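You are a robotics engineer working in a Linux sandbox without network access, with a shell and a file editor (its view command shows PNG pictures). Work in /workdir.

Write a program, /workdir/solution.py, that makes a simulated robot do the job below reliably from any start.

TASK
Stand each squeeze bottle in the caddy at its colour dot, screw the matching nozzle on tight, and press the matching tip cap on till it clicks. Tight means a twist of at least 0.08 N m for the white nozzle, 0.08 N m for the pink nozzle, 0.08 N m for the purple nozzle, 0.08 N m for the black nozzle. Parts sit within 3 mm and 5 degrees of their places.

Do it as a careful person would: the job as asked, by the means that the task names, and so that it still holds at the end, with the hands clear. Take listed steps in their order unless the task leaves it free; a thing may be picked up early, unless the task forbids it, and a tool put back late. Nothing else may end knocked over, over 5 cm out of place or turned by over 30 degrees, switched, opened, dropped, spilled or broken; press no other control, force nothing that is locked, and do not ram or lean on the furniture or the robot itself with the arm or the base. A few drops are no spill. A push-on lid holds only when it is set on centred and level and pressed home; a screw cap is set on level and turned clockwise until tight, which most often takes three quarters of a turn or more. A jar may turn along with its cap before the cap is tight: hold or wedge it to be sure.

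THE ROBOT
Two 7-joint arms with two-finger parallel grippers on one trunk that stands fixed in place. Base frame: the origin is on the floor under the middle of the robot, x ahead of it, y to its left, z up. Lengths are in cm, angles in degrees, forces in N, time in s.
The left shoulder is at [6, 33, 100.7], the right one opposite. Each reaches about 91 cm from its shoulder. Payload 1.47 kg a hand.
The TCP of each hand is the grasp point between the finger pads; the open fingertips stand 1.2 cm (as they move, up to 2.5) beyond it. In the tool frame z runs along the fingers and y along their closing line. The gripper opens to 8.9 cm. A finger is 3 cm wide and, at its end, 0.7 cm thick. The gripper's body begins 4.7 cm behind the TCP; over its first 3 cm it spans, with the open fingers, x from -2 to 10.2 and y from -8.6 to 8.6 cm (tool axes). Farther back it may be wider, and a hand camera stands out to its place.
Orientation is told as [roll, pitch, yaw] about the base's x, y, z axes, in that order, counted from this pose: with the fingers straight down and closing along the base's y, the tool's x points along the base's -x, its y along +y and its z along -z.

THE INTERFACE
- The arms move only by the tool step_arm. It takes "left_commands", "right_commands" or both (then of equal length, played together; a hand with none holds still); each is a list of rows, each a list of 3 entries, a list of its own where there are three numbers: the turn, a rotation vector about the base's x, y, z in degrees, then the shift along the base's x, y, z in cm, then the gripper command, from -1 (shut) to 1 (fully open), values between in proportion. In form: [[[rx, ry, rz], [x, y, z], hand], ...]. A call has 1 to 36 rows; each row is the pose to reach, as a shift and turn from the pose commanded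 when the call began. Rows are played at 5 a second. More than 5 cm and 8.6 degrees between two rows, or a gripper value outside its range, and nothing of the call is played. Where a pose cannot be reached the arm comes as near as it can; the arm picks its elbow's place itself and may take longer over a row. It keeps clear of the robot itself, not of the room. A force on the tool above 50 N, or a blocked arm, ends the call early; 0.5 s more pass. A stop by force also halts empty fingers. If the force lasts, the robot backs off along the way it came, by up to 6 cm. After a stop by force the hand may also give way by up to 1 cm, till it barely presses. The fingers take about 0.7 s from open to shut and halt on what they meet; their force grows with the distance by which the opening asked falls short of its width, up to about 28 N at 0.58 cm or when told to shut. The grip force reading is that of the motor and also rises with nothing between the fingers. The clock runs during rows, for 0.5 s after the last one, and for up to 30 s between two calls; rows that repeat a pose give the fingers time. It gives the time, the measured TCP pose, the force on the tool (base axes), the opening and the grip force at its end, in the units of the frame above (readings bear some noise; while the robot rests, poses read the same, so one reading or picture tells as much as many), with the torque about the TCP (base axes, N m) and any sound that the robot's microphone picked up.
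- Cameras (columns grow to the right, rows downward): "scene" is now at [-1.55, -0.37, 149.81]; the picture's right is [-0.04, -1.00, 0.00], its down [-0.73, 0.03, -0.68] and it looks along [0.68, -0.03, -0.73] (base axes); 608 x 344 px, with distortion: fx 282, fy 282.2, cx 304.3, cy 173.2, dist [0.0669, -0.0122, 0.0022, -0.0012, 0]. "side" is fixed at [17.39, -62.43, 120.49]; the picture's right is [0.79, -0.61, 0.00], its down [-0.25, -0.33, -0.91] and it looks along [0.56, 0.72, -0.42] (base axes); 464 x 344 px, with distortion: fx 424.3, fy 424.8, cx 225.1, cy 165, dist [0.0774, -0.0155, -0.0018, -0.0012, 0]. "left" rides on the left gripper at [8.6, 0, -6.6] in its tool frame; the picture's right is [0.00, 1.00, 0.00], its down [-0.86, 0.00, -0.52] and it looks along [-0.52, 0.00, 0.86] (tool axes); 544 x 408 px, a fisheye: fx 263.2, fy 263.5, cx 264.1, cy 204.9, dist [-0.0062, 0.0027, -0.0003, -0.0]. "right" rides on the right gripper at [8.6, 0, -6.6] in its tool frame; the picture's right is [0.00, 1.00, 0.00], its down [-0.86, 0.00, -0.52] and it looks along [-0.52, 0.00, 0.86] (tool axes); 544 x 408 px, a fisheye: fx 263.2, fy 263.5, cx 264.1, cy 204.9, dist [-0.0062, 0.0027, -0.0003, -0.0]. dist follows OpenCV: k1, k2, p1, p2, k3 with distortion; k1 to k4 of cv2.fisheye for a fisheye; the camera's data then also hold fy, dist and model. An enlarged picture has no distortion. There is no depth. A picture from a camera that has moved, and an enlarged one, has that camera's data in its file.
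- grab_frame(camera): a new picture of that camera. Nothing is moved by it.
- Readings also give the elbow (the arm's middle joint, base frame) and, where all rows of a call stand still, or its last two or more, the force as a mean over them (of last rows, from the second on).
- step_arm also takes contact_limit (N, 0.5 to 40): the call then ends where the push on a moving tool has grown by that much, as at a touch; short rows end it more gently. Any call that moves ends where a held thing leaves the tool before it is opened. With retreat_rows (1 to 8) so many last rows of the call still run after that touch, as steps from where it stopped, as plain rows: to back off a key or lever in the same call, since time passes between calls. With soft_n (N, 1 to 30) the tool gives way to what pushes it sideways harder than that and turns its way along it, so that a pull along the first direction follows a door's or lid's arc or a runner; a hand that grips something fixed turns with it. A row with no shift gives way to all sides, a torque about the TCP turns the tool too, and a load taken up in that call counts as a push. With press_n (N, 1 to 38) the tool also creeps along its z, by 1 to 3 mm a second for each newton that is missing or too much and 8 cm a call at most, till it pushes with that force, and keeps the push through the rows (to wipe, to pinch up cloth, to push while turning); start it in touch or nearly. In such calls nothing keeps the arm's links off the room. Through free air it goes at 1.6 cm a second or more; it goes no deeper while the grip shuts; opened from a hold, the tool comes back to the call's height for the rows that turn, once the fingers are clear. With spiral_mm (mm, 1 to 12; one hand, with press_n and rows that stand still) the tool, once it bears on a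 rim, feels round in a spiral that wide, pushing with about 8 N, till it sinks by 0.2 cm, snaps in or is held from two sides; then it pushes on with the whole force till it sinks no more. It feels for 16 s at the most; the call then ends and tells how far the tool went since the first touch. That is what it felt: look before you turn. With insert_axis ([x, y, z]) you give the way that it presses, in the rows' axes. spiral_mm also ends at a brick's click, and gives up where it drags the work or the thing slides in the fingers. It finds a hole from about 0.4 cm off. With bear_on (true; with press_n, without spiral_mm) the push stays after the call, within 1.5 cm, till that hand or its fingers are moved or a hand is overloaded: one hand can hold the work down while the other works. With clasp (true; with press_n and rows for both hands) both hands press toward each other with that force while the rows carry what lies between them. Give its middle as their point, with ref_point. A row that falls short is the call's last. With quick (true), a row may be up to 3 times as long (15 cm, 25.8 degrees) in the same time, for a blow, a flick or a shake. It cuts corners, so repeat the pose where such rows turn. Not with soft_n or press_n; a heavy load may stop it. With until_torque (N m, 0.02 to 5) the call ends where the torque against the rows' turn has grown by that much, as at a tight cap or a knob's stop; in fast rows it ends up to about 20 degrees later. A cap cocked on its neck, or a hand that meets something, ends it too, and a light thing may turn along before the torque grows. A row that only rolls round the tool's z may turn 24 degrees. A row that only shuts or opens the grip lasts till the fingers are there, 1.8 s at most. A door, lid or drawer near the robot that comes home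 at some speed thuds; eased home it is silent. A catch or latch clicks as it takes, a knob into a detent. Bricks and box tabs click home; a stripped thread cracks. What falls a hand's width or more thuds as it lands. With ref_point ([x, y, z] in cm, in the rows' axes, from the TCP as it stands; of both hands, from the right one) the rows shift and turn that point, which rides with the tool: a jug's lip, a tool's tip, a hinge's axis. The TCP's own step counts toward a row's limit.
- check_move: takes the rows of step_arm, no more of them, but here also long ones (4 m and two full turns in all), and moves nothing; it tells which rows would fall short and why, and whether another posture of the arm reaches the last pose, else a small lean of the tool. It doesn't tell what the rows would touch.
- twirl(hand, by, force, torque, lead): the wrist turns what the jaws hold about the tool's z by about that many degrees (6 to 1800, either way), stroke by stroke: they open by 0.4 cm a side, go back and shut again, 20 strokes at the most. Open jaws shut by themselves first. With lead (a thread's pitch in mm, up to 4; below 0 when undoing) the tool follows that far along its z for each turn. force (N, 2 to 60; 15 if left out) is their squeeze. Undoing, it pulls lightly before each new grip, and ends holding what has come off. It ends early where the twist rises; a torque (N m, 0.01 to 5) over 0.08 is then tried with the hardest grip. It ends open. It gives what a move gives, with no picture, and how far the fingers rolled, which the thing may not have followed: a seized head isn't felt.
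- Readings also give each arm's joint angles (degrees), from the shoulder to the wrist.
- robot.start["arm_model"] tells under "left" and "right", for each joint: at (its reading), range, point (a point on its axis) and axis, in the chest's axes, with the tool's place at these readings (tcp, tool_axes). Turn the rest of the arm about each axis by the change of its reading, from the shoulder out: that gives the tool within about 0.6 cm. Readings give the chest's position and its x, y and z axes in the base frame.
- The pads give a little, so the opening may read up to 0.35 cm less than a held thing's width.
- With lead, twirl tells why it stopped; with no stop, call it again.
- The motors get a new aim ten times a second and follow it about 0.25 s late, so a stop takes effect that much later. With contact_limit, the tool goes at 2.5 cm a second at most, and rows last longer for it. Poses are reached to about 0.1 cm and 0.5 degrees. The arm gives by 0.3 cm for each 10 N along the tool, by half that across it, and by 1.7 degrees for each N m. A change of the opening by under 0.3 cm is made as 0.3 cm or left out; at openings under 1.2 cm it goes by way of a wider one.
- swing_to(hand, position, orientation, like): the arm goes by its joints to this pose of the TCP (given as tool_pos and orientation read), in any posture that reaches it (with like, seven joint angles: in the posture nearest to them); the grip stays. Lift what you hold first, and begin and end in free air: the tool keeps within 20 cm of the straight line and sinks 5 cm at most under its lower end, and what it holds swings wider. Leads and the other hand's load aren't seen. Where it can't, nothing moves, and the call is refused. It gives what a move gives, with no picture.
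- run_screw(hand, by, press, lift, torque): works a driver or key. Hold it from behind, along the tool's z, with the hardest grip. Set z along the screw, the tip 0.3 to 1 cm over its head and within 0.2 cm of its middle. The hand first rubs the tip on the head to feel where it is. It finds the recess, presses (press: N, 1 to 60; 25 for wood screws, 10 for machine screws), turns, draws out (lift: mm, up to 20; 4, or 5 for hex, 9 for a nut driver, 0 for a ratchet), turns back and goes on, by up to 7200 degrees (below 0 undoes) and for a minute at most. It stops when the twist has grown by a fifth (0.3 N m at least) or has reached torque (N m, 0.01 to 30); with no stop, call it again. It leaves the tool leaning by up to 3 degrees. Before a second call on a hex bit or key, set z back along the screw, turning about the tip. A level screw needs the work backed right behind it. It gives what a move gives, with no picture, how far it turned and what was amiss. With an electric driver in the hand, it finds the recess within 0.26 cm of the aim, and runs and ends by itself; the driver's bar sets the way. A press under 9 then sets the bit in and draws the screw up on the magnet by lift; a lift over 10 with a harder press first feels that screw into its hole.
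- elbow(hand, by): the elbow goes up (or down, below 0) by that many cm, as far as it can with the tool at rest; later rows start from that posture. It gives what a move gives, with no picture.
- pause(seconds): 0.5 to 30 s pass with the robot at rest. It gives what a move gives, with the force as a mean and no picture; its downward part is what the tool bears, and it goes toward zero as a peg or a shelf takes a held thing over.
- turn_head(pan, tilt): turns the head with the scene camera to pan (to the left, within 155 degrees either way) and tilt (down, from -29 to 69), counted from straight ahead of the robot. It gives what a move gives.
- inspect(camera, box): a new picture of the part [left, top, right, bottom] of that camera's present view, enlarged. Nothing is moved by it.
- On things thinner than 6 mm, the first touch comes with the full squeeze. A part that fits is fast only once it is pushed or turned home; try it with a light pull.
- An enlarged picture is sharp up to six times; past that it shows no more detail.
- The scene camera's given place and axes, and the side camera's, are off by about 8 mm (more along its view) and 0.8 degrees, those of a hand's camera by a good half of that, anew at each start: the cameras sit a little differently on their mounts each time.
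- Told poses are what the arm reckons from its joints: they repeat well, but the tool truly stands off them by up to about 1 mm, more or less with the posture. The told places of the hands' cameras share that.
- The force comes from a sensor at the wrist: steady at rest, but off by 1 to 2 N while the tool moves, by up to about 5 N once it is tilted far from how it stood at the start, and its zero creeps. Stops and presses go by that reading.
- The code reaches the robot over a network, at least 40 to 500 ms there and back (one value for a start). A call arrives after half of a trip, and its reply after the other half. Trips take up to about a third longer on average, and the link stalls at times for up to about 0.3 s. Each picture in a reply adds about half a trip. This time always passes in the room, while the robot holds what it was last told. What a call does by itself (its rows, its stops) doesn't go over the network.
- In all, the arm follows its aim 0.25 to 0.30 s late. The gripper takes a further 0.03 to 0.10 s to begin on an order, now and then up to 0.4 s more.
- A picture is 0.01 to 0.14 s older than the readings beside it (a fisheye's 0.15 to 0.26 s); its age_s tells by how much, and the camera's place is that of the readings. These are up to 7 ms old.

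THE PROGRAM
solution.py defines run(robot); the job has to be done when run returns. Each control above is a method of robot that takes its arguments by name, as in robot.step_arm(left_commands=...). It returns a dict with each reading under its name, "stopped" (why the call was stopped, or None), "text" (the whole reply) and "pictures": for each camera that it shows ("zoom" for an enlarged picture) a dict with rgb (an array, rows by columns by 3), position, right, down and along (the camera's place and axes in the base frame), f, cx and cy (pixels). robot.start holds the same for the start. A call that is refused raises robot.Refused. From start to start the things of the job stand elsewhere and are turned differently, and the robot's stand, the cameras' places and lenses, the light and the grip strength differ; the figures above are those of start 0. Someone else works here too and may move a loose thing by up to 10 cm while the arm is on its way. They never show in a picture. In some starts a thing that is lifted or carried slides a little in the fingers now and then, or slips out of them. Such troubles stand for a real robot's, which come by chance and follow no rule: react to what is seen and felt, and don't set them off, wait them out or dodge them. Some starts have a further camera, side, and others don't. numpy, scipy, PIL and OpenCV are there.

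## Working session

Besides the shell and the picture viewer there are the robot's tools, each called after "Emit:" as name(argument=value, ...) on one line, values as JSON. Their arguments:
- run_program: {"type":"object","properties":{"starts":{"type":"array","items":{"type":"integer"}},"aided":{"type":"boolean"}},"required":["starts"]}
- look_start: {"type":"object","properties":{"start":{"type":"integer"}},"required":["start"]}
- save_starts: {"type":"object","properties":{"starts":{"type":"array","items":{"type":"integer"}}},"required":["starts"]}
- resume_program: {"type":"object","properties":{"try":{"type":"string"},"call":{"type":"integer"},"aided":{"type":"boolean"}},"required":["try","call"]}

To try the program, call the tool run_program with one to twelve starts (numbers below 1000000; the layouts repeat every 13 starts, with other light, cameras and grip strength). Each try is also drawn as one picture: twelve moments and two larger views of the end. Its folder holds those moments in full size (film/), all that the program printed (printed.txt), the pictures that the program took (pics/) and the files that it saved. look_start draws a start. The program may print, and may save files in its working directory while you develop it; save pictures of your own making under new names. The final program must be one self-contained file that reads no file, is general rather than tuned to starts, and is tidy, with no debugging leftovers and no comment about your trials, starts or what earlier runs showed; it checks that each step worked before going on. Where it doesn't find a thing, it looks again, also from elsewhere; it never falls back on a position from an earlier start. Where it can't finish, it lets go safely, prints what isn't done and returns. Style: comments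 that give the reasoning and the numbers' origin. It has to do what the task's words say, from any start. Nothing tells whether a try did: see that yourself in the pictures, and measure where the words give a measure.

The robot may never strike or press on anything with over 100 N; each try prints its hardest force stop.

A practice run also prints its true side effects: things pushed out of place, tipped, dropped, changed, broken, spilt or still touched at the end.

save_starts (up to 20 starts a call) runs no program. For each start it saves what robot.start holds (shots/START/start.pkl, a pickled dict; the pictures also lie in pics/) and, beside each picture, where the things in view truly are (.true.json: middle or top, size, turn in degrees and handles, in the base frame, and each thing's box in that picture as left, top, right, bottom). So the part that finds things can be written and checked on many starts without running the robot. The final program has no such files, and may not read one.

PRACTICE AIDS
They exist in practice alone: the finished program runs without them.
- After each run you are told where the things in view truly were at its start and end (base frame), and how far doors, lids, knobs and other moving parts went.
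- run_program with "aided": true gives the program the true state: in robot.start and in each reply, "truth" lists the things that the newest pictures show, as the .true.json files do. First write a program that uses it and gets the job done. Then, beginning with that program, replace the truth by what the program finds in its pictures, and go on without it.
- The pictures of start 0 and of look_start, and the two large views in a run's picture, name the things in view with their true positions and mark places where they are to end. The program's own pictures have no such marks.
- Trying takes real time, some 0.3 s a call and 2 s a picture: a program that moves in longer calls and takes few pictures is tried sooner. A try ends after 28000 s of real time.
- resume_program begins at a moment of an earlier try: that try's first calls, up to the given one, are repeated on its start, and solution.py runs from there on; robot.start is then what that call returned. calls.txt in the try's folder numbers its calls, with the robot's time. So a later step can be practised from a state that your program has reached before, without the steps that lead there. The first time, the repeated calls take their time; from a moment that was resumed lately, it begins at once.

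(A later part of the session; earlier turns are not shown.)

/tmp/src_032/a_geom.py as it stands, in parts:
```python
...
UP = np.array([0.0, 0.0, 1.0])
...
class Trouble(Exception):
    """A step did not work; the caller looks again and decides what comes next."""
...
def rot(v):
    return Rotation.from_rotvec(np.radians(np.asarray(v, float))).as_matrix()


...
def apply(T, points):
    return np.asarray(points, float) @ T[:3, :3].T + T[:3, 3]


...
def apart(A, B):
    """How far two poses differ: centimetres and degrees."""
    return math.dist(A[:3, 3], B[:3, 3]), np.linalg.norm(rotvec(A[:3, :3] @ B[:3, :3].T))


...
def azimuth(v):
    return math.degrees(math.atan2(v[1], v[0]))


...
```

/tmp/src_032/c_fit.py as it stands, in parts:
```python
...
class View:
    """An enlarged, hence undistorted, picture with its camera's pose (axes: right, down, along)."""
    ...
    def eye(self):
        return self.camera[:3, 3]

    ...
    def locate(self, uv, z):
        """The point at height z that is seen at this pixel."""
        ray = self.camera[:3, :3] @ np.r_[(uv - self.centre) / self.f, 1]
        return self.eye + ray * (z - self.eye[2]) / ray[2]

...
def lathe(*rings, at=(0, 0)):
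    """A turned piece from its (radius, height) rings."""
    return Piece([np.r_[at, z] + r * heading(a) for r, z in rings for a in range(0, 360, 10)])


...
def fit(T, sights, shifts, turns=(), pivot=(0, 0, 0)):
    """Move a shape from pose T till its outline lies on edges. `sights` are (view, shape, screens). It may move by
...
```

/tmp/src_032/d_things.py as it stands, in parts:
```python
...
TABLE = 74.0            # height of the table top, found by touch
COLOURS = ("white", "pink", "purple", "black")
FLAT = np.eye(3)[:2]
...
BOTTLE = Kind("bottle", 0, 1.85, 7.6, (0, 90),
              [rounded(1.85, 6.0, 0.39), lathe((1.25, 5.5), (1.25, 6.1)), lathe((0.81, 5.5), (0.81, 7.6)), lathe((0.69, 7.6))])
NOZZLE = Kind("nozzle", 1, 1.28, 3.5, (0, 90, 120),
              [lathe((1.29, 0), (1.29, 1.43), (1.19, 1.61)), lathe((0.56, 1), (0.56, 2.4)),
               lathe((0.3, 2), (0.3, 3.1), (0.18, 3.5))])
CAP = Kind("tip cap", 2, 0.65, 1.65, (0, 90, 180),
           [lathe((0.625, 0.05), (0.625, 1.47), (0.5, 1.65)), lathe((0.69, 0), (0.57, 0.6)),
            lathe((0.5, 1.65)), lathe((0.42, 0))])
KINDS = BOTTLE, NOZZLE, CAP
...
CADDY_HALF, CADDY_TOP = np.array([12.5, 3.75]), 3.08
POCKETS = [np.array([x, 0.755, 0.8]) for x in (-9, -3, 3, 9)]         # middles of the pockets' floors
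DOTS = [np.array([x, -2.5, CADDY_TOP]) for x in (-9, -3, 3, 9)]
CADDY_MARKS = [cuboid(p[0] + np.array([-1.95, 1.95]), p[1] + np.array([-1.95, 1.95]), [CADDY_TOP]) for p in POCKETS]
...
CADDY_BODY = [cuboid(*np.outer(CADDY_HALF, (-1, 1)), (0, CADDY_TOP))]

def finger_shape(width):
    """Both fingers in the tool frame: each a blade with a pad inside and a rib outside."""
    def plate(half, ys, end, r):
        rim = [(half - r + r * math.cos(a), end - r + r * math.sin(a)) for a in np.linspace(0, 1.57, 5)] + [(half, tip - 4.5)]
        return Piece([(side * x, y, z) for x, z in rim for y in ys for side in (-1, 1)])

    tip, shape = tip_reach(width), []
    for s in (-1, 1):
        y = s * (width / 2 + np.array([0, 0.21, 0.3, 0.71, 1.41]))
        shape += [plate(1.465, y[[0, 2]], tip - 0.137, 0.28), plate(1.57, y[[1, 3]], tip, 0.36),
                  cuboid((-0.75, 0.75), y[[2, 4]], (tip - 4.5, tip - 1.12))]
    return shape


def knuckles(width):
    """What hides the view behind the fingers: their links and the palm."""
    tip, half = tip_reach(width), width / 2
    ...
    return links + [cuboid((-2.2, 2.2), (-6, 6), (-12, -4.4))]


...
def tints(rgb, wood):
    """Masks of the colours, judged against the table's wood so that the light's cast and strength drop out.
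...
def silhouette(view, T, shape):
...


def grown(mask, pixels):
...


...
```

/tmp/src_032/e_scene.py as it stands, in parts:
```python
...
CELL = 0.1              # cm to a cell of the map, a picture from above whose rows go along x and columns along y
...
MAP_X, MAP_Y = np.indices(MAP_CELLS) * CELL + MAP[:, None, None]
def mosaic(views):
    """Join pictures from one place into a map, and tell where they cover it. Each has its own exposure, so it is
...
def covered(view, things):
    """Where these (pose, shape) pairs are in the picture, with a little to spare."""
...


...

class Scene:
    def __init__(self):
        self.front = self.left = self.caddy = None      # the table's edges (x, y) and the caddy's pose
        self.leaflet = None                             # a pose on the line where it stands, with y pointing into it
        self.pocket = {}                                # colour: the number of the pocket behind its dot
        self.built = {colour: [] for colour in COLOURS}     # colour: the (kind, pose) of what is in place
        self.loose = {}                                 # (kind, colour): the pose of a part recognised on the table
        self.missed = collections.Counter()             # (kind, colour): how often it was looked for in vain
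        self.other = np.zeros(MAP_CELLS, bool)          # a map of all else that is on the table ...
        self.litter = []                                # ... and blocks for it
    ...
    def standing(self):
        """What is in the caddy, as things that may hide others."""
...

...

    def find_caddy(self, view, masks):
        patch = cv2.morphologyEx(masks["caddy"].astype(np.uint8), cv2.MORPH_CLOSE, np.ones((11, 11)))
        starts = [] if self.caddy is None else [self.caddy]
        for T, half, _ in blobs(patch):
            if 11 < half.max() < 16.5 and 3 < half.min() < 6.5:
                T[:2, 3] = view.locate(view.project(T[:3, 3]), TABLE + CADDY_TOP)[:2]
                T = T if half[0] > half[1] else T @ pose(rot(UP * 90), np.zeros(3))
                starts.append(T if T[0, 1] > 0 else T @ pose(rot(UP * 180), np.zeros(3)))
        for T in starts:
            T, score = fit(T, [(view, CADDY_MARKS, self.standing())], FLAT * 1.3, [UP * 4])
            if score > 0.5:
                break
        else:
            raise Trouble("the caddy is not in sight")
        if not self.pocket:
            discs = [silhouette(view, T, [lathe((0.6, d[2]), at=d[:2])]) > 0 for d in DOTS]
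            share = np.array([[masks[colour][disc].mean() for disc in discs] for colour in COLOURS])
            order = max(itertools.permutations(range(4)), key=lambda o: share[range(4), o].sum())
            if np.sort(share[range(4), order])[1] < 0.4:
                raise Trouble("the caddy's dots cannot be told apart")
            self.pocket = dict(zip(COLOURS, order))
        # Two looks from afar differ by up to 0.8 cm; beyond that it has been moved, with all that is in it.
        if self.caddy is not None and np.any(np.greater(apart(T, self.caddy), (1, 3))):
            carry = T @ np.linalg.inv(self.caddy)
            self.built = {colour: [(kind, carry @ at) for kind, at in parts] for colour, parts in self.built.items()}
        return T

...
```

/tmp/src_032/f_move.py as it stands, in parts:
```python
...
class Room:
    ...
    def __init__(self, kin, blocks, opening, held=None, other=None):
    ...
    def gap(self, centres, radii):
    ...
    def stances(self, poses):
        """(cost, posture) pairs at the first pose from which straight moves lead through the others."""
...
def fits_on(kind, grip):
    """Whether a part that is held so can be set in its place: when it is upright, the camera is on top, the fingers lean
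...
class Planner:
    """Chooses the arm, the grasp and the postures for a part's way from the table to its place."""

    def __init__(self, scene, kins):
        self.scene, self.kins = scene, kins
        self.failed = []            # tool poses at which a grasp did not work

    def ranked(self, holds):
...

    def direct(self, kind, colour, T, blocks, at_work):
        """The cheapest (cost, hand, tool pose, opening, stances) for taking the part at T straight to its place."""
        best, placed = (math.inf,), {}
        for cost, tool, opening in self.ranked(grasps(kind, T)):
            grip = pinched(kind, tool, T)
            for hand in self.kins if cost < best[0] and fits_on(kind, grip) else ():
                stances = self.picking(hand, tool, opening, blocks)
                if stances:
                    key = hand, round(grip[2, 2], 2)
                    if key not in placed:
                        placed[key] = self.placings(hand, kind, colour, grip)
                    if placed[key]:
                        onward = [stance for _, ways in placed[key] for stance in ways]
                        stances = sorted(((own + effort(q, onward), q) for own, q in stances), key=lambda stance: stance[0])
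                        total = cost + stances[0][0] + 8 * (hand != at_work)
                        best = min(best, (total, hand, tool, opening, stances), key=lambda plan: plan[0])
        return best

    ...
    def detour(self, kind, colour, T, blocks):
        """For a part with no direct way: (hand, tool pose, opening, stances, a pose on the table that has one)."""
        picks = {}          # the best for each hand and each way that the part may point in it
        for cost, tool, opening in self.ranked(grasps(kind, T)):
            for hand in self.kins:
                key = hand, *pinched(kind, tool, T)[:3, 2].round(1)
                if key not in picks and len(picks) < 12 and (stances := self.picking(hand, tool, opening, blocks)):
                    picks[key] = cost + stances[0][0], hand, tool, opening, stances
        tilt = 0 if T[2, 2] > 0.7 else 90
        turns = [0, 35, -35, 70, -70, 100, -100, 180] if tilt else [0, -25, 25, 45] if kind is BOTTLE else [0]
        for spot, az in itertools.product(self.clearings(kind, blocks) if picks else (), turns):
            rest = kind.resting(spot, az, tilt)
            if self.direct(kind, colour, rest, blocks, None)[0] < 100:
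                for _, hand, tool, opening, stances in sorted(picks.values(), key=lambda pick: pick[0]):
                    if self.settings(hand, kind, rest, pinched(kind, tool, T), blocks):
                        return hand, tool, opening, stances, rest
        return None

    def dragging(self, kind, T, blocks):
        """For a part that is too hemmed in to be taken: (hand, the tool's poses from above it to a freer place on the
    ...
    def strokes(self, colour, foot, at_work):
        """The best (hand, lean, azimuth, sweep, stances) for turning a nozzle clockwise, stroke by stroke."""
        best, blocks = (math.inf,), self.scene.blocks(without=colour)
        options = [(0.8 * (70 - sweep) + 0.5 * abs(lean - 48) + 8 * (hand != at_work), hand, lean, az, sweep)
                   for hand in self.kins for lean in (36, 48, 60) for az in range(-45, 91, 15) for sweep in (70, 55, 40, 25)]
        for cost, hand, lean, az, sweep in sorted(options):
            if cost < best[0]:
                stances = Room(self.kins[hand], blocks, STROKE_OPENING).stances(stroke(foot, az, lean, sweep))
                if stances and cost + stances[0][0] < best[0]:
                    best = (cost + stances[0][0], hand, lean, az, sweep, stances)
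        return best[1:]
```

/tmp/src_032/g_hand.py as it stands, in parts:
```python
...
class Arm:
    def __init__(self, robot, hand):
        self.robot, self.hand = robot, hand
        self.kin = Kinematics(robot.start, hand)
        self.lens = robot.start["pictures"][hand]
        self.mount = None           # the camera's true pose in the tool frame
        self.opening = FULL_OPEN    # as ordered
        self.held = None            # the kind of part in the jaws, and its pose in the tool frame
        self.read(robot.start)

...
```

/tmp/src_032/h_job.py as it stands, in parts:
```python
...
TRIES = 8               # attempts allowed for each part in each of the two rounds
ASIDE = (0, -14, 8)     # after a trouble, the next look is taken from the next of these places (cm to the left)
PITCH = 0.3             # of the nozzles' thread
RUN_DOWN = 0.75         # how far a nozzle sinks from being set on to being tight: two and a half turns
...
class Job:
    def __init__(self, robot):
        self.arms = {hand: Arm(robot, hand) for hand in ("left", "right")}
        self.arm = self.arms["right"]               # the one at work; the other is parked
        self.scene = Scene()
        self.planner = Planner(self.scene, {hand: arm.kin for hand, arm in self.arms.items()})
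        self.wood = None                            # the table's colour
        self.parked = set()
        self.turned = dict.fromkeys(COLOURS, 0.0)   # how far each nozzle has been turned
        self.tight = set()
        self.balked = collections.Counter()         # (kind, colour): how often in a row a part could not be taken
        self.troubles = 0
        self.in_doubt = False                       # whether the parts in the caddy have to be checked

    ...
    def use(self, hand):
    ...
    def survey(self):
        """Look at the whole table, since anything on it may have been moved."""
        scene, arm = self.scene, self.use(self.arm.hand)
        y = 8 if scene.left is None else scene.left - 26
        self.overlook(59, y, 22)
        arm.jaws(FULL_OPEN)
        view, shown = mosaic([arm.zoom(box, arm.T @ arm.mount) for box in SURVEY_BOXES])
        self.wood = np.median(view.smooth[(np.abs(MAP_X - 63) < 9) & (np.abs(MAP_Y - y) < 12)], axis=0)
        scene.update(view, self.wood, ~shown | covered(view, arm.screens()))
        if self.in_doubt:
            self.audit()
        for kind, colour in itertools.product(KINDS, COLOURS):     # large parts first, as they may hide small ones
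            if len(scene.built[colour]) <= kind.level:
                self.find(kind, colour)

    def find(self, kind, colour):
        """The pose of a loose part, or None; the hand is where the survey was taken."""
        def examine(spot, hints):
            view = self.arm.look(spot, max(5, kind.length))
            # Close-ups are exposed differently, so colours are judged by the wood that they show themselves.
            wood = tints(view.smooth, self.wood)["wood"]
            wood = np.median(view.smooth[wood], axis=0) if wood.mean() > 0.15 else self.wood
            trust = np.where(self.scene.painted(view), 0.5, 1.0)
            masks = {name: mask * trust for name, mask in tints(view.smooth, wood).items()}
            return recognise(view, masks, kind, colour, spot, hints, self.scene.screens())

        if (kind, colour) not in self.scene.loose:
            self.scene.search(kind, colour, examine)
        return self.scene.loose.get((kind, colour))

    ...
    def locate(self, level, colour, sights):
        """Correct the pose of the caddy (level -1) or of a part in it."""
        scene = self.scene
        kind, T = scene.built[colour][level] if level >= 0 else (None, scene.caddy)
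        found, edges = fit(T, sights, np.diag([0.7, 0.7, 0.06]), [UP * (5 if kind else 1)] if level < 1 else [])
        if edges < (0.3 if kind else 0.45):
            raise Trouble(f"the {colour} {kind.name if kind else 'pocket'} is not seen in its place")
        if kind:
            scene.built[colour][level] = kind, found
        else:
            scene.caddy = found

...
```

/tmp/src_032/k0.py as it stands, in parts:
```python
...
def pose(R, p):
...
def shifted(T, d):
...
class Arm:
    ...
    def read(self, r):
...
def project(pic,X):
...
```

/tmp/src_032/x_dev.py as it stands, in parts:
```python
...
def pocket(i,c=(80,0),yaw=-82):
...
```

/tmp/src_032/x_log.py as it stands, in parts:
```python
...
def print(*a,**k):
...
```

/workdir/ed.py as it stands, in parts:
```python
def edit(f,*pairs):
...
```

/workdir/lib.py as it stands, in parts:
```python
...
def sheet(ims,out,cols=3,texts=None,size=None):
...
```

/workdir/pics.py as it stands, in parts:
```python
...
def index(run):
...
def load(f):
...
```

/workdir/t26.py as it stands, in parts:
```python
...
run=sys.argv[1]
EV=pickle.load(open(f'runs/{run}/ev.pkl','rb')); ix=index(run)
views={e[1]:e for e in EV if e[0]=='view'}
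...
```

View /workdir/v/m.png

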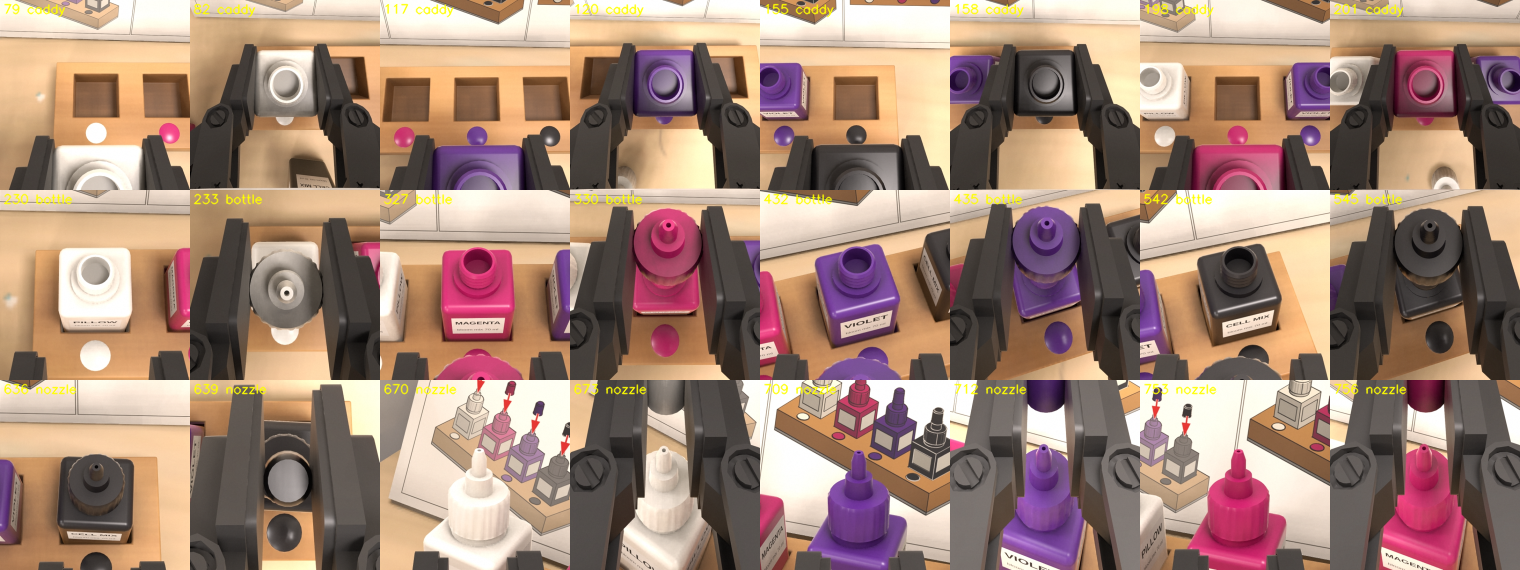

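```bash
cd /workdir; cat > t27.py <<'E'
from pics import *
import os
res=[]
for run in sorted(os.listdir('runs')):
    if run[:3] not in ('020','022','023','024','030','031') or not os.path.exists(f'runs/{run}/ev.pkl'): continue
    EV=pickle.load(open(f'runs/{run}/ev.pkl','rb')); ix=index(run)
    views={e[1]:e for e in EV if e[0]=='view'}; st=None
    for e in EV:
        if e[0]=='state': st=e[3]
        if e[0]=='fit' and e[2]=='locate' and len(e[7])==1 and e[6]>0.3 and st and st['wood'] is not None:
            n=e[7][0][0]
            if n not in ix: continue
            v=View(load(ix[n]),views[n][2]); T=e[5]; sc=st['scene']
            if e[3]=='caddy':
                k=int(np.argmin([np.linalg.norm(v.project(apply(T,p+UP*2))-np.array(v.rgb.shape[1::-1])/2) for p in POCKETS]))
                shape=[lathe((0.6,CADDY_TOP),at=DOTS[k][:2])]
            else:
                k=int(np.argmin([math.dist(apply(sc['caddy'],p)[:2],T[:2,3]) for p in POCKETS])); shape={x.name:x for x in KINDS}[e[3]].shape
            colour={j:c for c,j in sc['pocket'].items()}[k]
            w=tints(v.smooth,st['wood'])['wood']; wood=np.median(v.smooth[w],axis=0) if w.mean()>.15 else st['wood']
            m=tints(v.smooth,wood); s=silhouette(v,T,shape)>0
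            if not s.any(): print('empty',run,n); continue
            sh={c:m[c][s].mean() for c in COLOURS}
            res.append((run,n,e[3],colour,sh))
pickle.dump(res,open('/tmp/res27.pkl','wb'))
for nm in('caddy','bottle','nozzle','tip cap'):
    for c in COLOURS:
        r=[x for x in res if x[2]==nm and x[3]==c]
        if not r: continue
        A=np.array([[x[4][k] for k in COLOURS] for x in r]); i=COLOURS.index(c); gap=A.max(1)-A[:,i]
        print(nm,c,len(r),'own pct0/5/50',np.percentile(A[:,i],[0,5,50]),'max others',A.max(0),'worst gap %.2f'%gap.max(),r[gap.argmax()][:2])
E
python t27.py
```

```text
caddy white 48 own pct0/5/50 [1. 1. 1.] max others [1.   0.   0.   0.35] worst gap 0.00 ('020_start128', 106)
caddy pink 34 own pct0/5/50 [0.92 0.95 1.  ] max others [0.   1.   0.08 0.  ] worst gap 0.00 ('020_start128', 136)
caddy purple 36 own pct0/5/50 [1. 1. 1.] max others [0.02 0.   1.   0.01] worst gap 0.00 ('020_start128', 63)
caddy black 36 own pct0/5/50 [0.88 0.92 0.98] max others [0.16 0.   0.01 1.  ] worst gap 0.00 ('020_start128', 169)
bottle white 56 own pct0/5/50 [0.84 0.86 0.91] max others [0.97 0.   0.   0.15] worst gap 0.00 ('020_start128', 115)
bottle pink 58 own pct0/5/50 [0.72 0.77 0.83] max others [0.13 0.93 0.   0.03] worst gap 0.00 ('020_start128', 148)
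bottle purple 60 own pct0/5/50 [0.7  0.74 0.82] max others [0.16 0.08 0.94 0.08] worst gap 0.00 ('020_start128', 72)
bottle black 53 own pct0/5/50 [0.69 0.73 0.78] max others [0.16 0.   0.   0.96] worst gap 0.00 ('020_start128', 178)
nozzle white 67 own pct0/5/50 [0.9  0.97 1.  ] max others [1.   0.   0.   0.23] worst gap 0.00 ('020_start128', 299)
nozzle pink 71 own pct0/5/50 [0.99 0.99 0.99] max others [0. 1. 0. 0.] worst gap 0.00 ('020_start128', 397)
nozzle purple 71 own pct0/5/50 [0.93 0.98 0.99] max others [0.02 0.05 1.   0.01] worst gap 0.00 ('020_start128', 208)
nozzle black 71 own pct0/5/50 [0.83 0.88 0.96] max others [0.77 0.   0.01 0.99] worst gap 0.00 ('020_start128', 497)
tip cap white 21 own pct0/5/50 [0.86 0.99 1.  ] max others [1. 0. 0. 0.] worst gap 0.00 ('020_start128', 631)
tip cap pink 21 own pct0/5/50 [0.98 0.98 0.99] max others [0.   0.99 0.   0.  ] worst gap 0.00 ('020_start128', 596)
tip cap purple 20 own pct0/5/50 [0.95 0.98 0.99] max others [0.01 0.02 0.99 0.01] worst gap 0.00 ('020_start128', 695)
tip cap black 21 own pct0/5/50 [0.7  0.81 0.96] max others [0.02 0.01 0.   0.98] worst gap 0.00 ('020_start128', 732)
```

```bash
cd /workdir; cat > /tmp/e1.py <<'E'
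from ed import edit
s=open('src/e_scene.py').read()
a=s.index("    def find_caddy(self, view, masks):"); b=s.index("        # Two looks from afar differ")
edit('src/e_scene.py',(s[a:b],'''    def find_caddy(self, view, masks):
        """The caddy's pose; it is looked for first where it was. Its pockets repeat, so their rims also fit a pose that is
        one pocket off: the dots' colours have to agree too, three at the first look and two later, as parts may hide some."""
        for T in itertools.chain([] if self.caddy is None else [self.caddy], caddy_guesses(view, masks["caddy"])):
            T, score = fit(T, [(view, CADDY_MARKS, self.standing())], FLAT * 1.3, [UP * 4])
            discs = [silhouette(view, T, dot(pocket)) > 0 for pocket in range(4)]
            share = np.array([[masks[colour][disc].sum() / max(1, disc.sum()) for disc in discs] for colour in COLOURS])
            orders = [list(self.pocket.values())] if self.pocket else itertools.permutations(range(4))
            order = max(orders, key=lambda o: share[range(4), o].sum())
            if score > 0.5 and np.sum(share[range(4), order] > 0.4) >= (2 if self.pocket else 3):
                break
        else:
            raise Trouble("the caddy with its dots is not in sight")
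        self.pocket = dict(zip(COLOURS, order))
'''),
('''class Scene:
''','''def caddy_guesses(view, patch):
    """Slide the caddy's silhouette, turned this way and that, over a map of its colour; yields the three best poses."""
    guesses = []
    for az in range(-130, -49, 5):
        T = pose(rot(UP * az), [view.eye[0] + 20, view.eye[1], TABLE])      # ahead of the camera, where its front shows too
        inside, top = silhouette(view, T, CADDY_BODY), apply(T, UP * CADDY_TOP)
        weights = np.float32(2.0 * inside - grown(inside, 1 / CELL))
        x, y, w, h = cv2.boundingRect(np.uint8(weights != 0))
        _, cover, _, at = cv2.minMaxLoc(cv2.matchTemplate(np.float32(patch), weights[y:y + h, x:x + w], cv2.TM_CCORR))
        guesses.append((cover, shifted(T, view.locate(view.project(top) + at - (x, y), top[2]) - top)))
    yield from (T for _, T in sorted(guesses, key=lambda guess: -guess[0])[:3])


class Scene:
'''))
edit('src/d_things.py',('''def finger_shape(width):''','''def dot(pocket):
    """The middle of a pocket's dot, clear of its blurred rim."""
    return [lathe((0.6, CADDY_TOP), at=DOTS[pocket][:2])]


def finger_shape(width):'''))
E
PYTHONPATH=. python /tmp/e1.py
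cat > t28.py <<'E'
from pics import *
import os
# survey pairs from dev runs: compare the guess with the tracked caddy
errs=[]
for run in sorted(os.listdir('runs')):
    if run[:3] not in sys.argv[1:] or not os.path.exists(f'runs/{run}/ev.pkl'): continue
    EV=pickle.load(open(f'runs/{run}/ev.pkl','rb')); ix=index(run)
    views={e[1]:e for e in EV if e[0]=='view'}
    ms=[i for i,e in enumerate(EV) if e[0]=='mosaic']
    for i in ms[::2]:
        n=EV[i][1]; st=next((e[3] for e in EV[i:] if e[0]=='state'),None)
        if st is None or n not in ix or st['scene']['caddy'] is None: continue
        view,shown=mosaic([View(load(ix[k]),views[k][2]) for k in(n-1,n)])
        wood=np.median(view.smooth[(np.abs(MAP_X-63)<9)&(np.abs(MAP_Y-view.eye[1])<12)],axis=0)
        blind=~shown|covered(view,[(views[n][3],finger_shape(8.9)+knuckles(8.9))])
        masks={k:m&~blind for k,m in tints(view.smooth,wood).items()}
        true=st['scene']['caddy']; t=time.time(); g=list(caddy_guesses(view,masks['caddy'])); t=time.time()-t
        sc=Scene(); sc.built={c:[({x.name:x for x in KINDS}[k],T) for k,T in p] for c,p in st['built'].items()}
        sc.pocket=dict(st['scene']['pocket']) if any(sc.built.values()) else {}
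        try: T=sc.find_caddy(view,masks); e=apart(T,true)
        except Trouble: e=(99,99)
        d=np.linalg.inv(true)@g[0]
        errs.append((*d[:2,3],azimuth(d[:3,0]),*e,t))
        if e[0]>1 or np.abs(d[:2,3]).max()>1.3: print(run,n,np.array(errs[-1]),sum(map(len,sc.built.values())))
E=np.array(errs); print(len(E),'mean',E.mean(0),'sd',E.std(0),'max',np.abs(E).max(0))
E
timeout 550 python t28.py 020 022 023 024
```

```text
023_start4 1035 [-2.72 -0.2   1.57 99.   99.    0.15] 10
023_start4 1072 [-5.36 -0.06  1.47  0.05  0.3   0.16] 10
260 mean [-0.03  0.02  0.7   0.5   0.42  0.19] sd [0.38 0.12 1.45 6.12 6.13 0.05] max [ 5.36  0.33  3.19 99.   99.    0.5 ]
```

```bash
cd /workdir; cat > t29.py <<'E'
from pics import *
run=sys.argv[1]; ims=[]
EV=pickle.load(open(f'runs/{run}/ev.pkl','rb')); ix=index(run); views={e[1]:e for e in EV if e[0]=='view'}
for n in map(int,sys.argv[2:]):
    view,shown=mosaic([View(load(ix[k]),views[k][2]) for k in(n-1,n)])
    wood=np.median(view.smooth[(np.abs(MAP_X-63)<9)&(np.abs(MAP_Y-view.eye[1])<12)],axis=0)
    m=tints(view.smooth,wood)['caddy']&shown
    ims+=[view.rgb.clip(0,255).astype(np.uint8)[::-1,::-1],np.dstack([m*255]*3).astype(np.uint8)[::-1,::-1]]
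sheet(ims,'v/m.png',2,None,700)
E
python t29.py 023_start4 1035 1072
```

```text
(no output)
```

View /workdir/v/m.png

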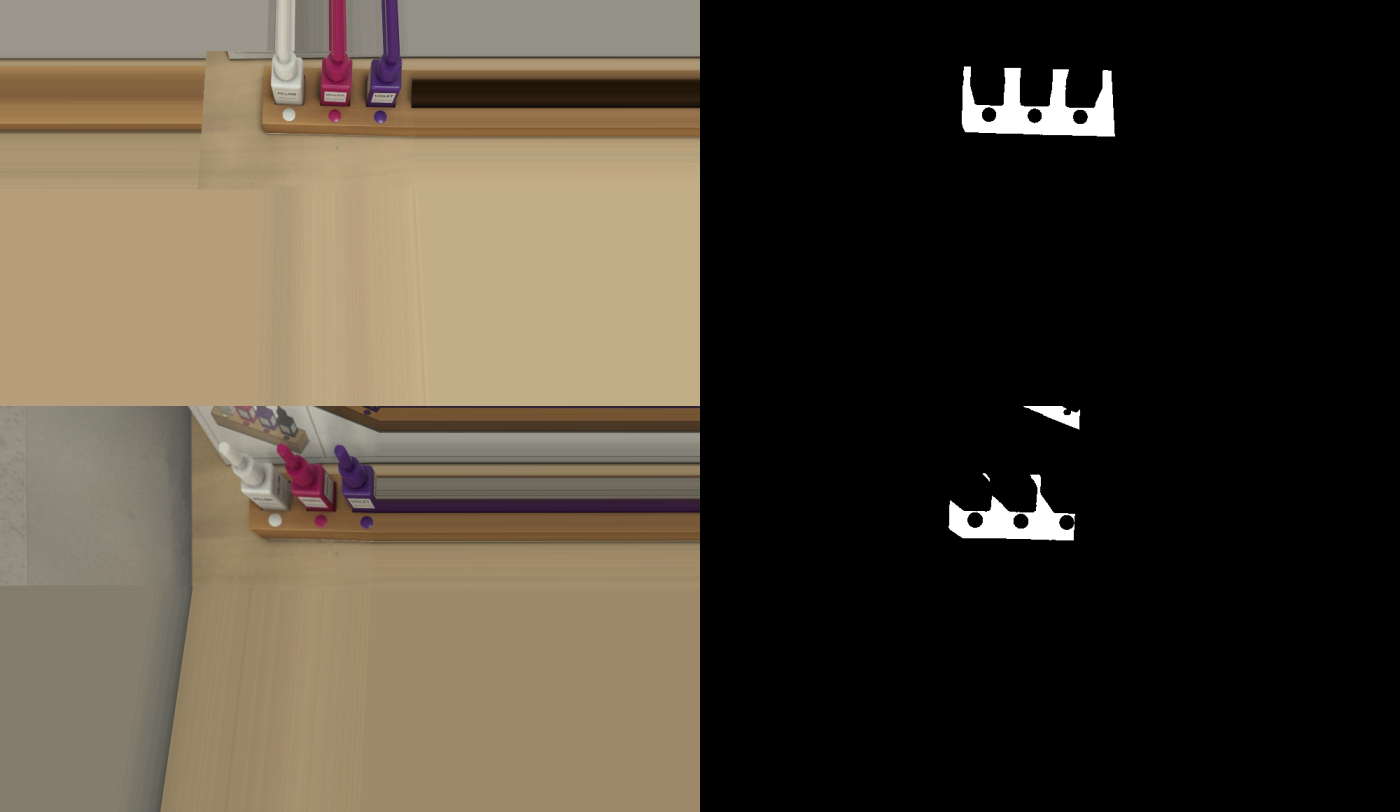

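```bash
cd /workdir; cat > /tmp/e2.py <<'E'
from ed import edit
edit('src/f_move.py',
('''    def __init__(self, scene, kins):
        self.scene, self.kins = scene, kins
        self.failed = []            # tool poses at which a grasp did not work
''','''    def __init__(self, scene, kins, dazzled):
        self.scene, self.kins = scene, kins
        self.dazzled = dazzled      # the hand whose camera is overexposed, if any
        self.failed = []            # tool poses at which a grasp did not work

    def fares(self, colour, at_work=None):
        """The hands that can handle parts of this colour, with what each costs. Changing arms takes time, and to an
        overexposed camera a white part looks like the table."""
        return {hand: 8 * (hand != at_work) + 50 * (hand == self.dazzled)
                for hand in self.kins if (hand, colour) != (self.dazzled, "white")}
'''),
('''    def direct(self, kind, colour, T, blocks, at_work):''','''    def direct(self, kind, colour, T, blocks, at_work=None):'''),
('''            for hand in self.kins if cost < best[0] and fits_on(kind, grip) else ():
''','''            for hand, fare in self.fares(colour, at_work).items() if cost < best[0] and fits_on(kind, grip) else ():
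'''),
('''                        total = cost + stances[0][0] + 8 * (hand != at_work)
                        best = min(best, (total, hand, tool, opening, stances), key=lambda plan: plan[0])
''','''                        best = min(best, (cost + fare + stances[0][0], hand, tool, opening, stances), key=lambda plan: plan[0])
'''),
('''            for hand in self.kins:
                key = hand, *pinched''','''            for hand, fare in self.fares(colour).items():
                key = hand, *pinched'''),
('''picks[key] = cost + stances[0][0], hand''','''picks[key] = cost + fare + stances[0][0], hand'''),
('''self.direct(kind, colour, rest, blocks, None)[0]''','''self.direct(kind, colour, rest, blocks)[0]'''),
('''        options = [(0.8 * (70 - sweep) + 0.5 * abs(lean - 48) + 8 * (hand != at_work), hand, lean, az, sweep)
                   for hand in self.kins for lean in (36, 48, 60) for az in range(-45, 91, 15) for sweep in (70, 55, 40, 25)]
''','''        options = [(0.8 * (70 - sweep) + 0.5 * abs(lean - 48) + fare, hand, lean, az, sweep)
                   for hand, fare in self.fares(colour, at_work).items()
                   for lean in (36, 48, 60) for az in range(-45, 91, 15) for sweep in (70, 55, 40, 25)]
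'''))
edit('src/g_hand.py',
('''        self.mount = None           # the camera's true pose in the tool frame
''','''        self.glare = np.mean(self.lens["rgb"].min(-1) >= 250)       # the share of the camera's picture that is burnt out
        self.mount = None           # the camera's true pose in the tool frame
'''))
edit('src/h_job.py',
('''ASIDE = (0, -14, 8)     # after a trouble, the next look is taken from the next of these places (cm to the left)
''','''ASIDE = (0, -14, 8)     # after a trouble, the next look is from the next of these places (cm to the left), then the other hand
GLARE = 0.15            # white things make up to 0.07 of a picture; when twice as much is burnt out, the table is too
'''),
('''        self.planner = Planner(self.scene, {hand: arm.kin for hand, arm in self.arms.items()})
''','''        brighter = max(self.arms.values(), key=lambda arm: arm.glare)
        self.dazzled = brighter.hand if brighter.glare > GLARE else None
        self.planner = Planner(self.scene, {hand: arm.kin for hand, arm in self.arms.items()}, self.dazzled)
'''),
('''        scene, arm = self.scene, self.use(self.arm.hand)
''','''        change = self.in_doubt and self.troubles > 0 and self.troubles % len(ASIDE) == 0
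        hand = min(self.arms, key=lambda hand: (hand == self.dazzled, (hand == self.arm.hand) == change))
        scene, arm = self.scene, self.use(hand)
'''),
('''    def find(self, kind, colour):
''','''    def tints(self, view):
        """The colours' masks in a close-up. Each is exposed differently, so they go by the wood that it shows itself."""
        wood = tints(view.smooth, self.wood)["wood"]
        return tints(view.smooth, np.median(view.smooth[wood], axis=0) if wood.mean() > 0.15 else self.wood)

    def find(self, kind, colour):
'''),
('''            # Close-ups are exposed differently, so colours are judged by the wood that they show themselves.
            wood = tints(view.smooth, self.wood)["wood"]
            wood = np.median(view.smooth[wood], axis=0) if wood.mean() > 0.15 else self.wood
''',''),
('''for name, mask in tints(view.smooth, wood).items()}
            return recognise''','''for name, mask in self.tints(view).items()}
            return recognise'''),
('''        if edges < (0.3 if kind else 0.45):
            raise''','''        # With the caddy moved along by one pocket, the neighbour's outline would fit as well; its colour does not. The right
        # colour covers over two thirds of a dot or part, and never less than any other.
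        view, masks = sights[0][0], self.tints(sights[0][0])
        mark = silhouette(view, found, kind.shape if kind else dot(scene.pocket[colour])) > 0
        stranger = max(masks[name][mark].sum() for name in COLOURS) - masks[colour][mark].sum() > 0.4 * mark.sum()
        if edges < (0.3 if kind else 0.45) or stranger:
            raise'''))
E
PYTHONPATH=. python /tmp/e2.py; grep -n "Planner(" *.py src/*.py | cut -c1-150; cat t9.py
```

```text
solution.py:1356:        self.planner = Planner(self.scene, {hand: arm.kin for hand, arm in self.arms.items()})
t12.py:16:T=parts[BOTTLE,'pink']; bl=sc.blocks(near=apply(T,BOTTLE.middle)); P=Planner(sc,kins)
t17.py:11:    P=Planner(sc,kins)
t18.py:7:    P=Planner(sc,kins)
t19.py:17:            _,kins,_=scene_at(n); sc.loose[BOTTLE,c]=T; sc.map_litter(); P=Planner(sc,kins); B=sc.blocks(taking=(BOTTLE,c)); t=time.time()
t23.py:10:    T=sc.loose[BOTTLE,c]; sc.map_litter(); P=Planner(sc,kins); B=sc.blocks(taking=(BOTTLE,c)); t=time.time()
t9.py:21:    P=Planner(sc,kins); refresh(); q={h:Room(kins[h],sc.blocks(),8.9).stances([park_pose(h)])[0][1] for h in kins}; log=[]; at='right'
src/h_job.py:24:        self.planner = Planner(self.scene, {hand: arm.kin for hand, arm in self.arms.items()}, self.dazzled)
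exec(open('lib.py').read())
def layout(s):
    th={}
    for f in glob.glob(f'shots/{s}/pics/*.true.json'):
        for t in json.load(open(f))['things']: th.setdefault(t['name'],[]).append(t)
    return th
def park_pose(h):
    s=1 if h=='left' else -1; return pose(tool_axes(20*s,15),[33,48*s,110])
def sim(s,seed):
    rng=np.random.default_rng(seed); st=pickle.load(open(f'shots/{s}/start.pkl','rb')); th=layout(s)
    kins={h:Kinematics(st,h) for h in ('right','left')}; sc=Scene(); cup=max(th['green dosing cup'],key=lambda t:t['centre'][1])['centre']
    sc.front=cup[0]-6.2; sc.left=cup[1]+52.3; c=th['bottle caddy'][0]; sc.caddy=pose(rot(UP*c['yaw']),[*c['centre'][:2],74]); sc.pocket=dict(zip(COLOURS,range(4))); sc.leaflet=pose(rot(UP*-90),[c['centre'][0]+7,c['centre'][1],74])
    fixed=[region(cup[0]-2.5,cup[0]+2.5,-90,cup[1]+2.5,78.7),region(cup[0]+4.5,cup[0]+11,-90,cup[1]-1,78.7),region(cup[0]+13,cup[0]+36,-90,cup[1]-.5,78.7)]
    parts={}
    for k,n in ((BOTTLE,'squeeze bottle'),(NOZZLE,'nozzle'),(CAP,'tip cap')):
        for col in COLOURS:
            t=th[f'{col} {n}'][0]; parts[k,col]=k.resting(t['centre'],t['yaw']+180*rng.integers(2)*(t['tilt']>45),0 if t['tilt']<45 else 90)
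    def refresh():
        sc.loose=dict(parts)
        sc.litter=fixed
    P=Planner(sc,kins); refresh(); q={h:Room(kins[h],sc.blocks(),8.9).stances([park_pose(h)])[0][1] for h in kins}; log=[]; at='right'
    def go(h,goal,stances,opening,blocks,held=None):
        t=time.time(); room=Room(kins[h],blocks,opening,held); hops=room.route(q[h],goal,stances,held is not None)
        if hops is None: q[h]=stances[0][1]; return 'NOROUTE'
        tcp=kins[h].links(np.array(hops))[3]; z0=max(kins[h].links(q[h])[3][0,2],goal[2,3]); q[h]=hops[-1]
        return f'{len(hops)}'+(f'^{tcp[:,2].max()-z0:.0f}' if held and tcp[:,2].max()-z0>1.5 else '')
    def use(h):
        nonlocal at
        if h!=at:
            r=go(at,park_pose(at),Room(kins[at],sc.blocks(),8.9).stances([park_pose(at)]),5,sc.blocks()); at=h
            if r=='NOROUTE': log.append('NOPARK')
    for k in (BOTTLE,NOZZLE,CAP):
        todo=list(COLOURS); n=0
        while todo and n<9:
            n+=1; refresh(); t=time.time(); bl={c:sc.blocks(taking=(k,c)) for c in todo}
            plans={c:P.direct(k,c,parts[k,c],bl[c],at) for c in todo}; c=min(todo,key=lambda c:plans[c][0]); T=parts[k,c]
            if plans[c][0]<math.inf:
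                cost,h,tool,op,stn=plans[c]; use(h); r1=go(h,shifted(tool,UP*HOVER),stn,op,sc.blocks()); grip=pinched(k,tool,T)
                del parts[k,c]; refresh(); q[h]=kins[h].follow(q[h],shifted(tool,UP*3)); pl=P.placings(h,k,c,grip)
                for goal,stn in sorted(pl,key=lambda w:effort(q[h],w[1]))[:1]:
                    q0=q[h]; ps=approach(goal@np.linalg.inv(grip)); r2=go(h,ps[0],stn,2*k.radius,sc.blocks(),(k,grip))
                    if r2!='NOROUTE': break
                    q[h]=q0
                for T2 in ps[1:3]: q[h]=kins[h].follow(q[h],T2) if r2!='NOROUTE' else q[h]
                sc.built[c].append((k,goal)); todo.remove(c); lam=math.degrees(math.acos(-grip[2,2]))
                log.append(f'{c[:2]}{k.name[0]}:{h[0]}{cost:.0f}/l{lam:.0f}/{r1},{r2}'+('n' if op<2*k.radius+1 else ''))
                if k is NOZZLE:
                    r=P.strokes(c,goal[:3,3]-UP*.6,h)
                    if not r: log.append('NOSTROKE')
                    else:
                        h,lean,az,sw,stn=r; use(h); log.append(f'[{h[0]} l{lean} {az}>{sw} {go(h,shifted(pinch(NOZZLE,goal[:3,3]-UP*.6,az,lean),UP*HOVER),stn,3.6,sc.blocks())}]')
                    sc.built[c][-1]=(k,shifted(goal,-UP*.75))
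            else:
                for c in todo:
                    r=P.detour(k,c,parts[k,c],bl[c])
                    if r: break
                if not r: log.append(f'STUCK {k.name} {todo}'); break
                h,tool,op,stn,rest=r; use(h); r1=go(h,shifted(tool,UP*HOVER),stn,op,sc.blocks()); grip=pinched(k,tool,parts[k,c]); q[h]=kins[h].follow(q[h],shifted(tool,UP*3))
                tl,stn=min(P.settings(h,k,rest,grip,bl[c]),key=lambda w:effort(q[h],w[1]))
                r2=go(h,shifted(tl,UP*HOVER),stn,2*k.radius,bl[c],(k,grip)); parts[k,c]=rest
                log.append(f'MOVE {c[:2]}{k.name[0]}:{h[0]}/{r1},{r2}/{time.time()-t:.0f}s')
    return log
if __name__=='__main__':
    for s in map(int,sys.argv[2:]):
        t=time.time(); log=sim(s,int(sys.argv[1])); print(s,f'{time.time()-t:.0f}s',' '.join(log),flush=True)
```

```bash
cd /workdir; sed -i 's/P=Planner(sc,kins)/P=Planner(sc,kins,__import__("os").environ.get("DZ"))/' t9.py t17.py t18.py t19.py t23.py; (DZ=left timeout 560 python t9.py 0 0 1 2 3 4 5 6 7 8 9 10 11 12 > /tmp/dzl.txt 2>&1 &) ; DZ=right timeout 560 python t9.py 0 0 1 2 3 4 5 6 7 8 9 10 11 12 > /tmp/dzr.txt 2>&1; sleep 5; for f in /tmp/dzl.txt /tmp/dzr.txt; do echo $f; python - $f <<'E'
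import sys,re
for l in open(sys.argv[1]):
    w=l.split(); print(w[0],w[1],''.join(m for m in re.findall(r'[a-z]{3}:([lr])',l)),re.findall(r'STUCK.*?\]|NO[A-Z]+|MOVE \w+',l))
E
done
```

```text
/tmp/dzl.txt
0 22s rrrrrrrlrrrr []
Traceback (most  []
File "/workdir/t9.py",  []
t=time.time(); log=sim(s,int(sys.argv[1]));  []
/tmp/dzr.txt
0 27s llllllllllll []
1 18s lllllllllll ["STUCK tip cap ['white']"]
2 19s lllllllllllll ['MOVE bln']
3 17s lllllllllll ["STUCK tip cap ['pink']"]
4 20s llllllllllll []
5 15s llllllllllll []
6 18s lllrlllrllll []
7 21s llllllllllll []
8 22s llllllllllll []
9 24s llllllllllll []
10 21s lllllllllllr []
11 25s llllllllllll []
12 19s llllllllllll []Traceback (most recent call last):
  File "<stdin>", line 3, in <module>
IndexError: list index out of range
```

```bash
cd /workdir; cat /tmp/dzl.txt | tail -12; grep -E '^(1|3) ' /tmp/dzr.txt; timeout 200 python t9.py 0 1 3
```

```text
    plans={c:P.direct(k,c,parts[k,c],bl[c],at) for c in todo}; c=min(todo,key=lambda c:plans[c][0]); T=parts[k,c]
             ~~~~~~~~^^^^^^^^^^^^^^^^^^^^^^^^^
  File "/workdir/src/f_move.py", line 311, in direct
    placed[key] = self.placings(hand, kind, colour, grip)
                  ~~~~~~~~~~~~~^^^^^^^^^^^^^^^^^^^^^^^^^^
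  File "/workdir/src/f_move.py", line 287, in placings
    goal, found = self.scene.goal(kind, colour), []
                  ~~~~~~~~~~~~~~~^^^^^^^^^^^^^^
  File "/workdir/src/e_scene.py", line 127, in goal
    under = self.built[colour][-1][1] if kind.level else self.seat(colour)
            ~~~~~~~~~~~~~~~~~~^^^^
IndexError: list index out of range
1 18s whb:l14/l48/3,2 pub:l4/l48/3,1 pib:l7/l48/3,2 blb:l14/l48/4,2 pun:l13/l70/4,4 [l l48 30>70 3] whn:l15/l60/5,4 [l l48 60>70 7] pin:l15/l60/6,4 [l l48 45>70 6] bln:l35/l78/3,6 [l l48 15>70 8] pit:l11/l90/3,4 blt:l18/l90/4,4 put:l19/l90/9,8 STUCK tip cap ['white']
3 17s whb:l11/l48/3,2^2 pub:l4/l48/2,1 blb:l6/l48/4,3 pib:l10/l48/3,2 whn:l4/l48/2,1 [l l48 60>70 2] bln:l12/l78/2,4 [l l48 30>70 3] pin:l14/l60/3,4 [l l48 0>70 5] pun:l15/l60/3,3 [l l48 45>70 5] blt:l4/l48/3,2 put:l11/l90/2,3 wht:l15/l90/4,4 STUCK tip cap ['pink']
1 18s blb:r5/l48/4,1 whb:l14/l48/3,2 pub:l4/l48/3,1 pib:l7/l48/3,2 pun:l13/l70/8,4 [l l48 30>70 3] whn:l15/l60/5,4 [l l48 60>70 7] pin:l15/l60/6,4 [l l48 45>70 6] bln:l35/l78/3,6 [l l48 15>70 8] pit:l11/l90/3,4 blt:l18/l90/4,4 put:l19/l90/9,8 STUCK tip cap ['white']
3 16s whb:l11/l48/3,2^2 pub:l4/l48/2,1 blb:l6/l48/4,3 pib:l10/l48/3,2 whn:l4/l48/2,1 [l l48 60>70 2] bln:l12/l78/2,4 [l l48 30>70 3] pin:l14/l60/3,4 [l l48 0>70 5] pun:l15/l60/3,3 [l l48 45>70 5] blt:l4/l48/3,2 put:l11/l90/2,3 wht:l15/l90/4,4 STUCK tip cap ['pink']
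```

```bash
cd /workdir; python - <<'E'
s=open('t9.py').read()
s=s.replace("""                if not r: log.append(f'STUCK {k.name} {todo}'); break
""","""                if not r:
                    for c in todo:
                        r=P.dragging(k,parts[k,c],bl[c])
                        if r: break
                    if not r: log.append(f'STUCK {k.name} {todo} {parts[k,c][:3,3]} {parts[k,c][:3,2]}'); return log
                    d=(r[1][-1]-r[1][2])[:3,3]; log.append(f'DRAG {c[:2]}{k.name[0]}/{r[0]} {parts[k,c][:3,3]} {parts[k,c][:3,2]} by {d}'); parts[k,c]=shifted(parts[k,c],d); continue
""")
open('t9.py','w').write(s)
E
(DZ=left timeout 560 python t9.py 0 0 1 2 3 4 5 6 7 8 9 10 11 12 > /tmp/dzl.txt 2>&1 &) ; timeout 200 python t9.py 0 1 3 | grep -oE '(DRAG|STUCK).*'; sleep 270;  for f in /tmp/dzl.txt; do echo $f; python - $f <<'E'
import sys,re
for l in open(sys.argv[1]):
    w=l.split(); print(w[0],w[1],''.join(m for m in re.findall(r'[a-z]{3}:([lr])',l)),re.findall(r'STUCK.*|NO[A-Z]+|MOVE \w+|DRAG \S+',l))
E
done
```

```text
DRAG wht/left [59.2  27.68 74.69] [-0.12  0.99  0.  ] by [ 1.22 -6.89  0.  ] wht:l13/l90/4,3
DRAG pit/left [56.57 36.57 74.69] [0.77 0.64 0.  ] by [ 1.22 -6.89  0.  ] pit:l14/l90/4,5
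/tmp/dzl.txt
0 20s rrrrrrrlrrrr []
Traceback (most  []
File "/workdir/t9.py",  []
t=time.time(); log=sim(s,int(sys.argv[1]));  []Traceback (most recent call last):
  File "<stdin>", line 3, in <module>
IndexError: list index out of range
```

```bash
cd /workdir; cat /tmp/dzl.txt | tail -12
```

```text
    plans={c:P.direct(k,c,parts[k,c],bl[c],at) for c in todo}; c=min(todo,key=lambda c:plans[c][0]); T=parts[k,c]
             ~~~~~~~~^^^^^^^^^^^^^^^^^^^^^^^^^
  File "/workdir/src/f_move.py", line 311, in direct
    placed[key] = self.placings(hand, kind, colour, grip)
                  ~~~~~~~~~~~~~^^^^^^^^^^^^^^^^^^^^^^^^^^
  File "/workdir/src/f_move.py", line 287, in placings
    goal, found = self.scene.goal(kind, colour), []
                  ~~~~~~~~~~~~~~~^^^^^^^^^^^^^^
  File "/workdir/src/e_scene.py", line 127, in goal
    under = self.built[colour][-1][1] if kind.level else self.seat(colour)
            ~~~~~~~~~~~~~~~~~~^^^^
IndexError: list index out of range
```

```bash
cd /workdir; python - <<'E'
s=open('t9.py').read()
s=s.replace("""    for k in (BOTTLE,NOZZLE,CAP):
        todo=list(COLOURS); n=0
""","""    todo=[]
    for k in (BOTTLE,NOZZLE,CAP):
        if todo: return log+['LOOP']
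        todo=list(COLOURS); n=0
""")
open('t9.py','w').write(s)
E
DZ=left timeout 250 python t9.py 0 1 2
```

```text
1 51s blb:r5/l48/4,1 pub:r15/l48/4,2 pib:l65/l48/5,2 DRAG whb/right [56.7 -8.4 74. ] [0. 0. 1.] by [ 5.36  4.5  -0.  ] DRAG whb/right [62.06 -3.9  74.  ] [0. 0. 1.] by [-3.06 -2.57  0.  ] DRAG whb/right [59.   -6.47 74.  ] [0. 0. 1.] by [0.69 3.94 0.  ] DRAG whb/right [59.69 -2.53 74.  ] [0. 0. 1.] by [ 3.76 -1.37  0.  ] DRAG whb/right [63.45 -3.9  74.  ] [0. 0. 1.] by [-3.06 -2.57  0.  ] DRAG whb/right [60.39 -6.47 74.  ] [0. 0. 1.] by [-0.69  3.94  0.  ] LOOP
2 73s pub:r12/l48/3,1 blb:l65/l48/4,2 pib:l60/l38/2,1 DRAG whb/right [55.6 -3.1 74. ] [0. 0. 1.] by [ 3.76  1.37 -0.  ] DRAG whb/right [59.36 -1.73 74.  ] [0. 0. 1.] by [-3.06  2.57  0.  ] DRAG whb/right [56.29  0.84 74.  ] [0. 0. 1.] by [ 3.06 -2.57  0.  ] DRAG whb/right [59.36 -1.73 74.  ] [0. 0. 1.] by [-3.06  2.57  0.  ] DRAG whb/right [56.29  0.84 74.  ] [0. 0. 1.] by [ 3.06 -2.57  0.  ] DRAG whb/right [59.36 -1.73 74.  ] [0. 0. 1.] by [-3.06  2.57  0.  ] LOOP
```

```bash
cd /workdir; cat > /tmp/e3.py <<'E'
from ed import edit
edit('src/f_move.py',
('''        """The hands that can handle parts of this colour, with what each costs. Changing arms takes time, and to an
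        overexposed camera a white part looks like the table."""
        return {hand: 8 * (hand != at_work) + 50 * (hand == self.dazzled)
                for hand in self.kins if (hand, colour) != (self.dazzled, "white")}
''','''        """What it costs to use each hand. Changing arms takes time, and an overexposed camera shows little, above all of
        white parts."""
        return {hand: 8 * (hand != at_work) + (hand == self.dazzled) * (60 if colour == "white" else 30) for hand in self.kins}
'''))
E
PYTHONPATH=. python /tmp/e3.py; ./mk.sh dev; cat >> solution.py <<'E'
Planner.fares=lambda s,colour,at_work=None:{h:8*(h!=at_work)+(60*(h!='left') if s.dazzled else 0) for h in s.kins}
E
cat limit.txt inject.txt
```

```text
1996 solution.py
3000 4500
0 0 0 b
```

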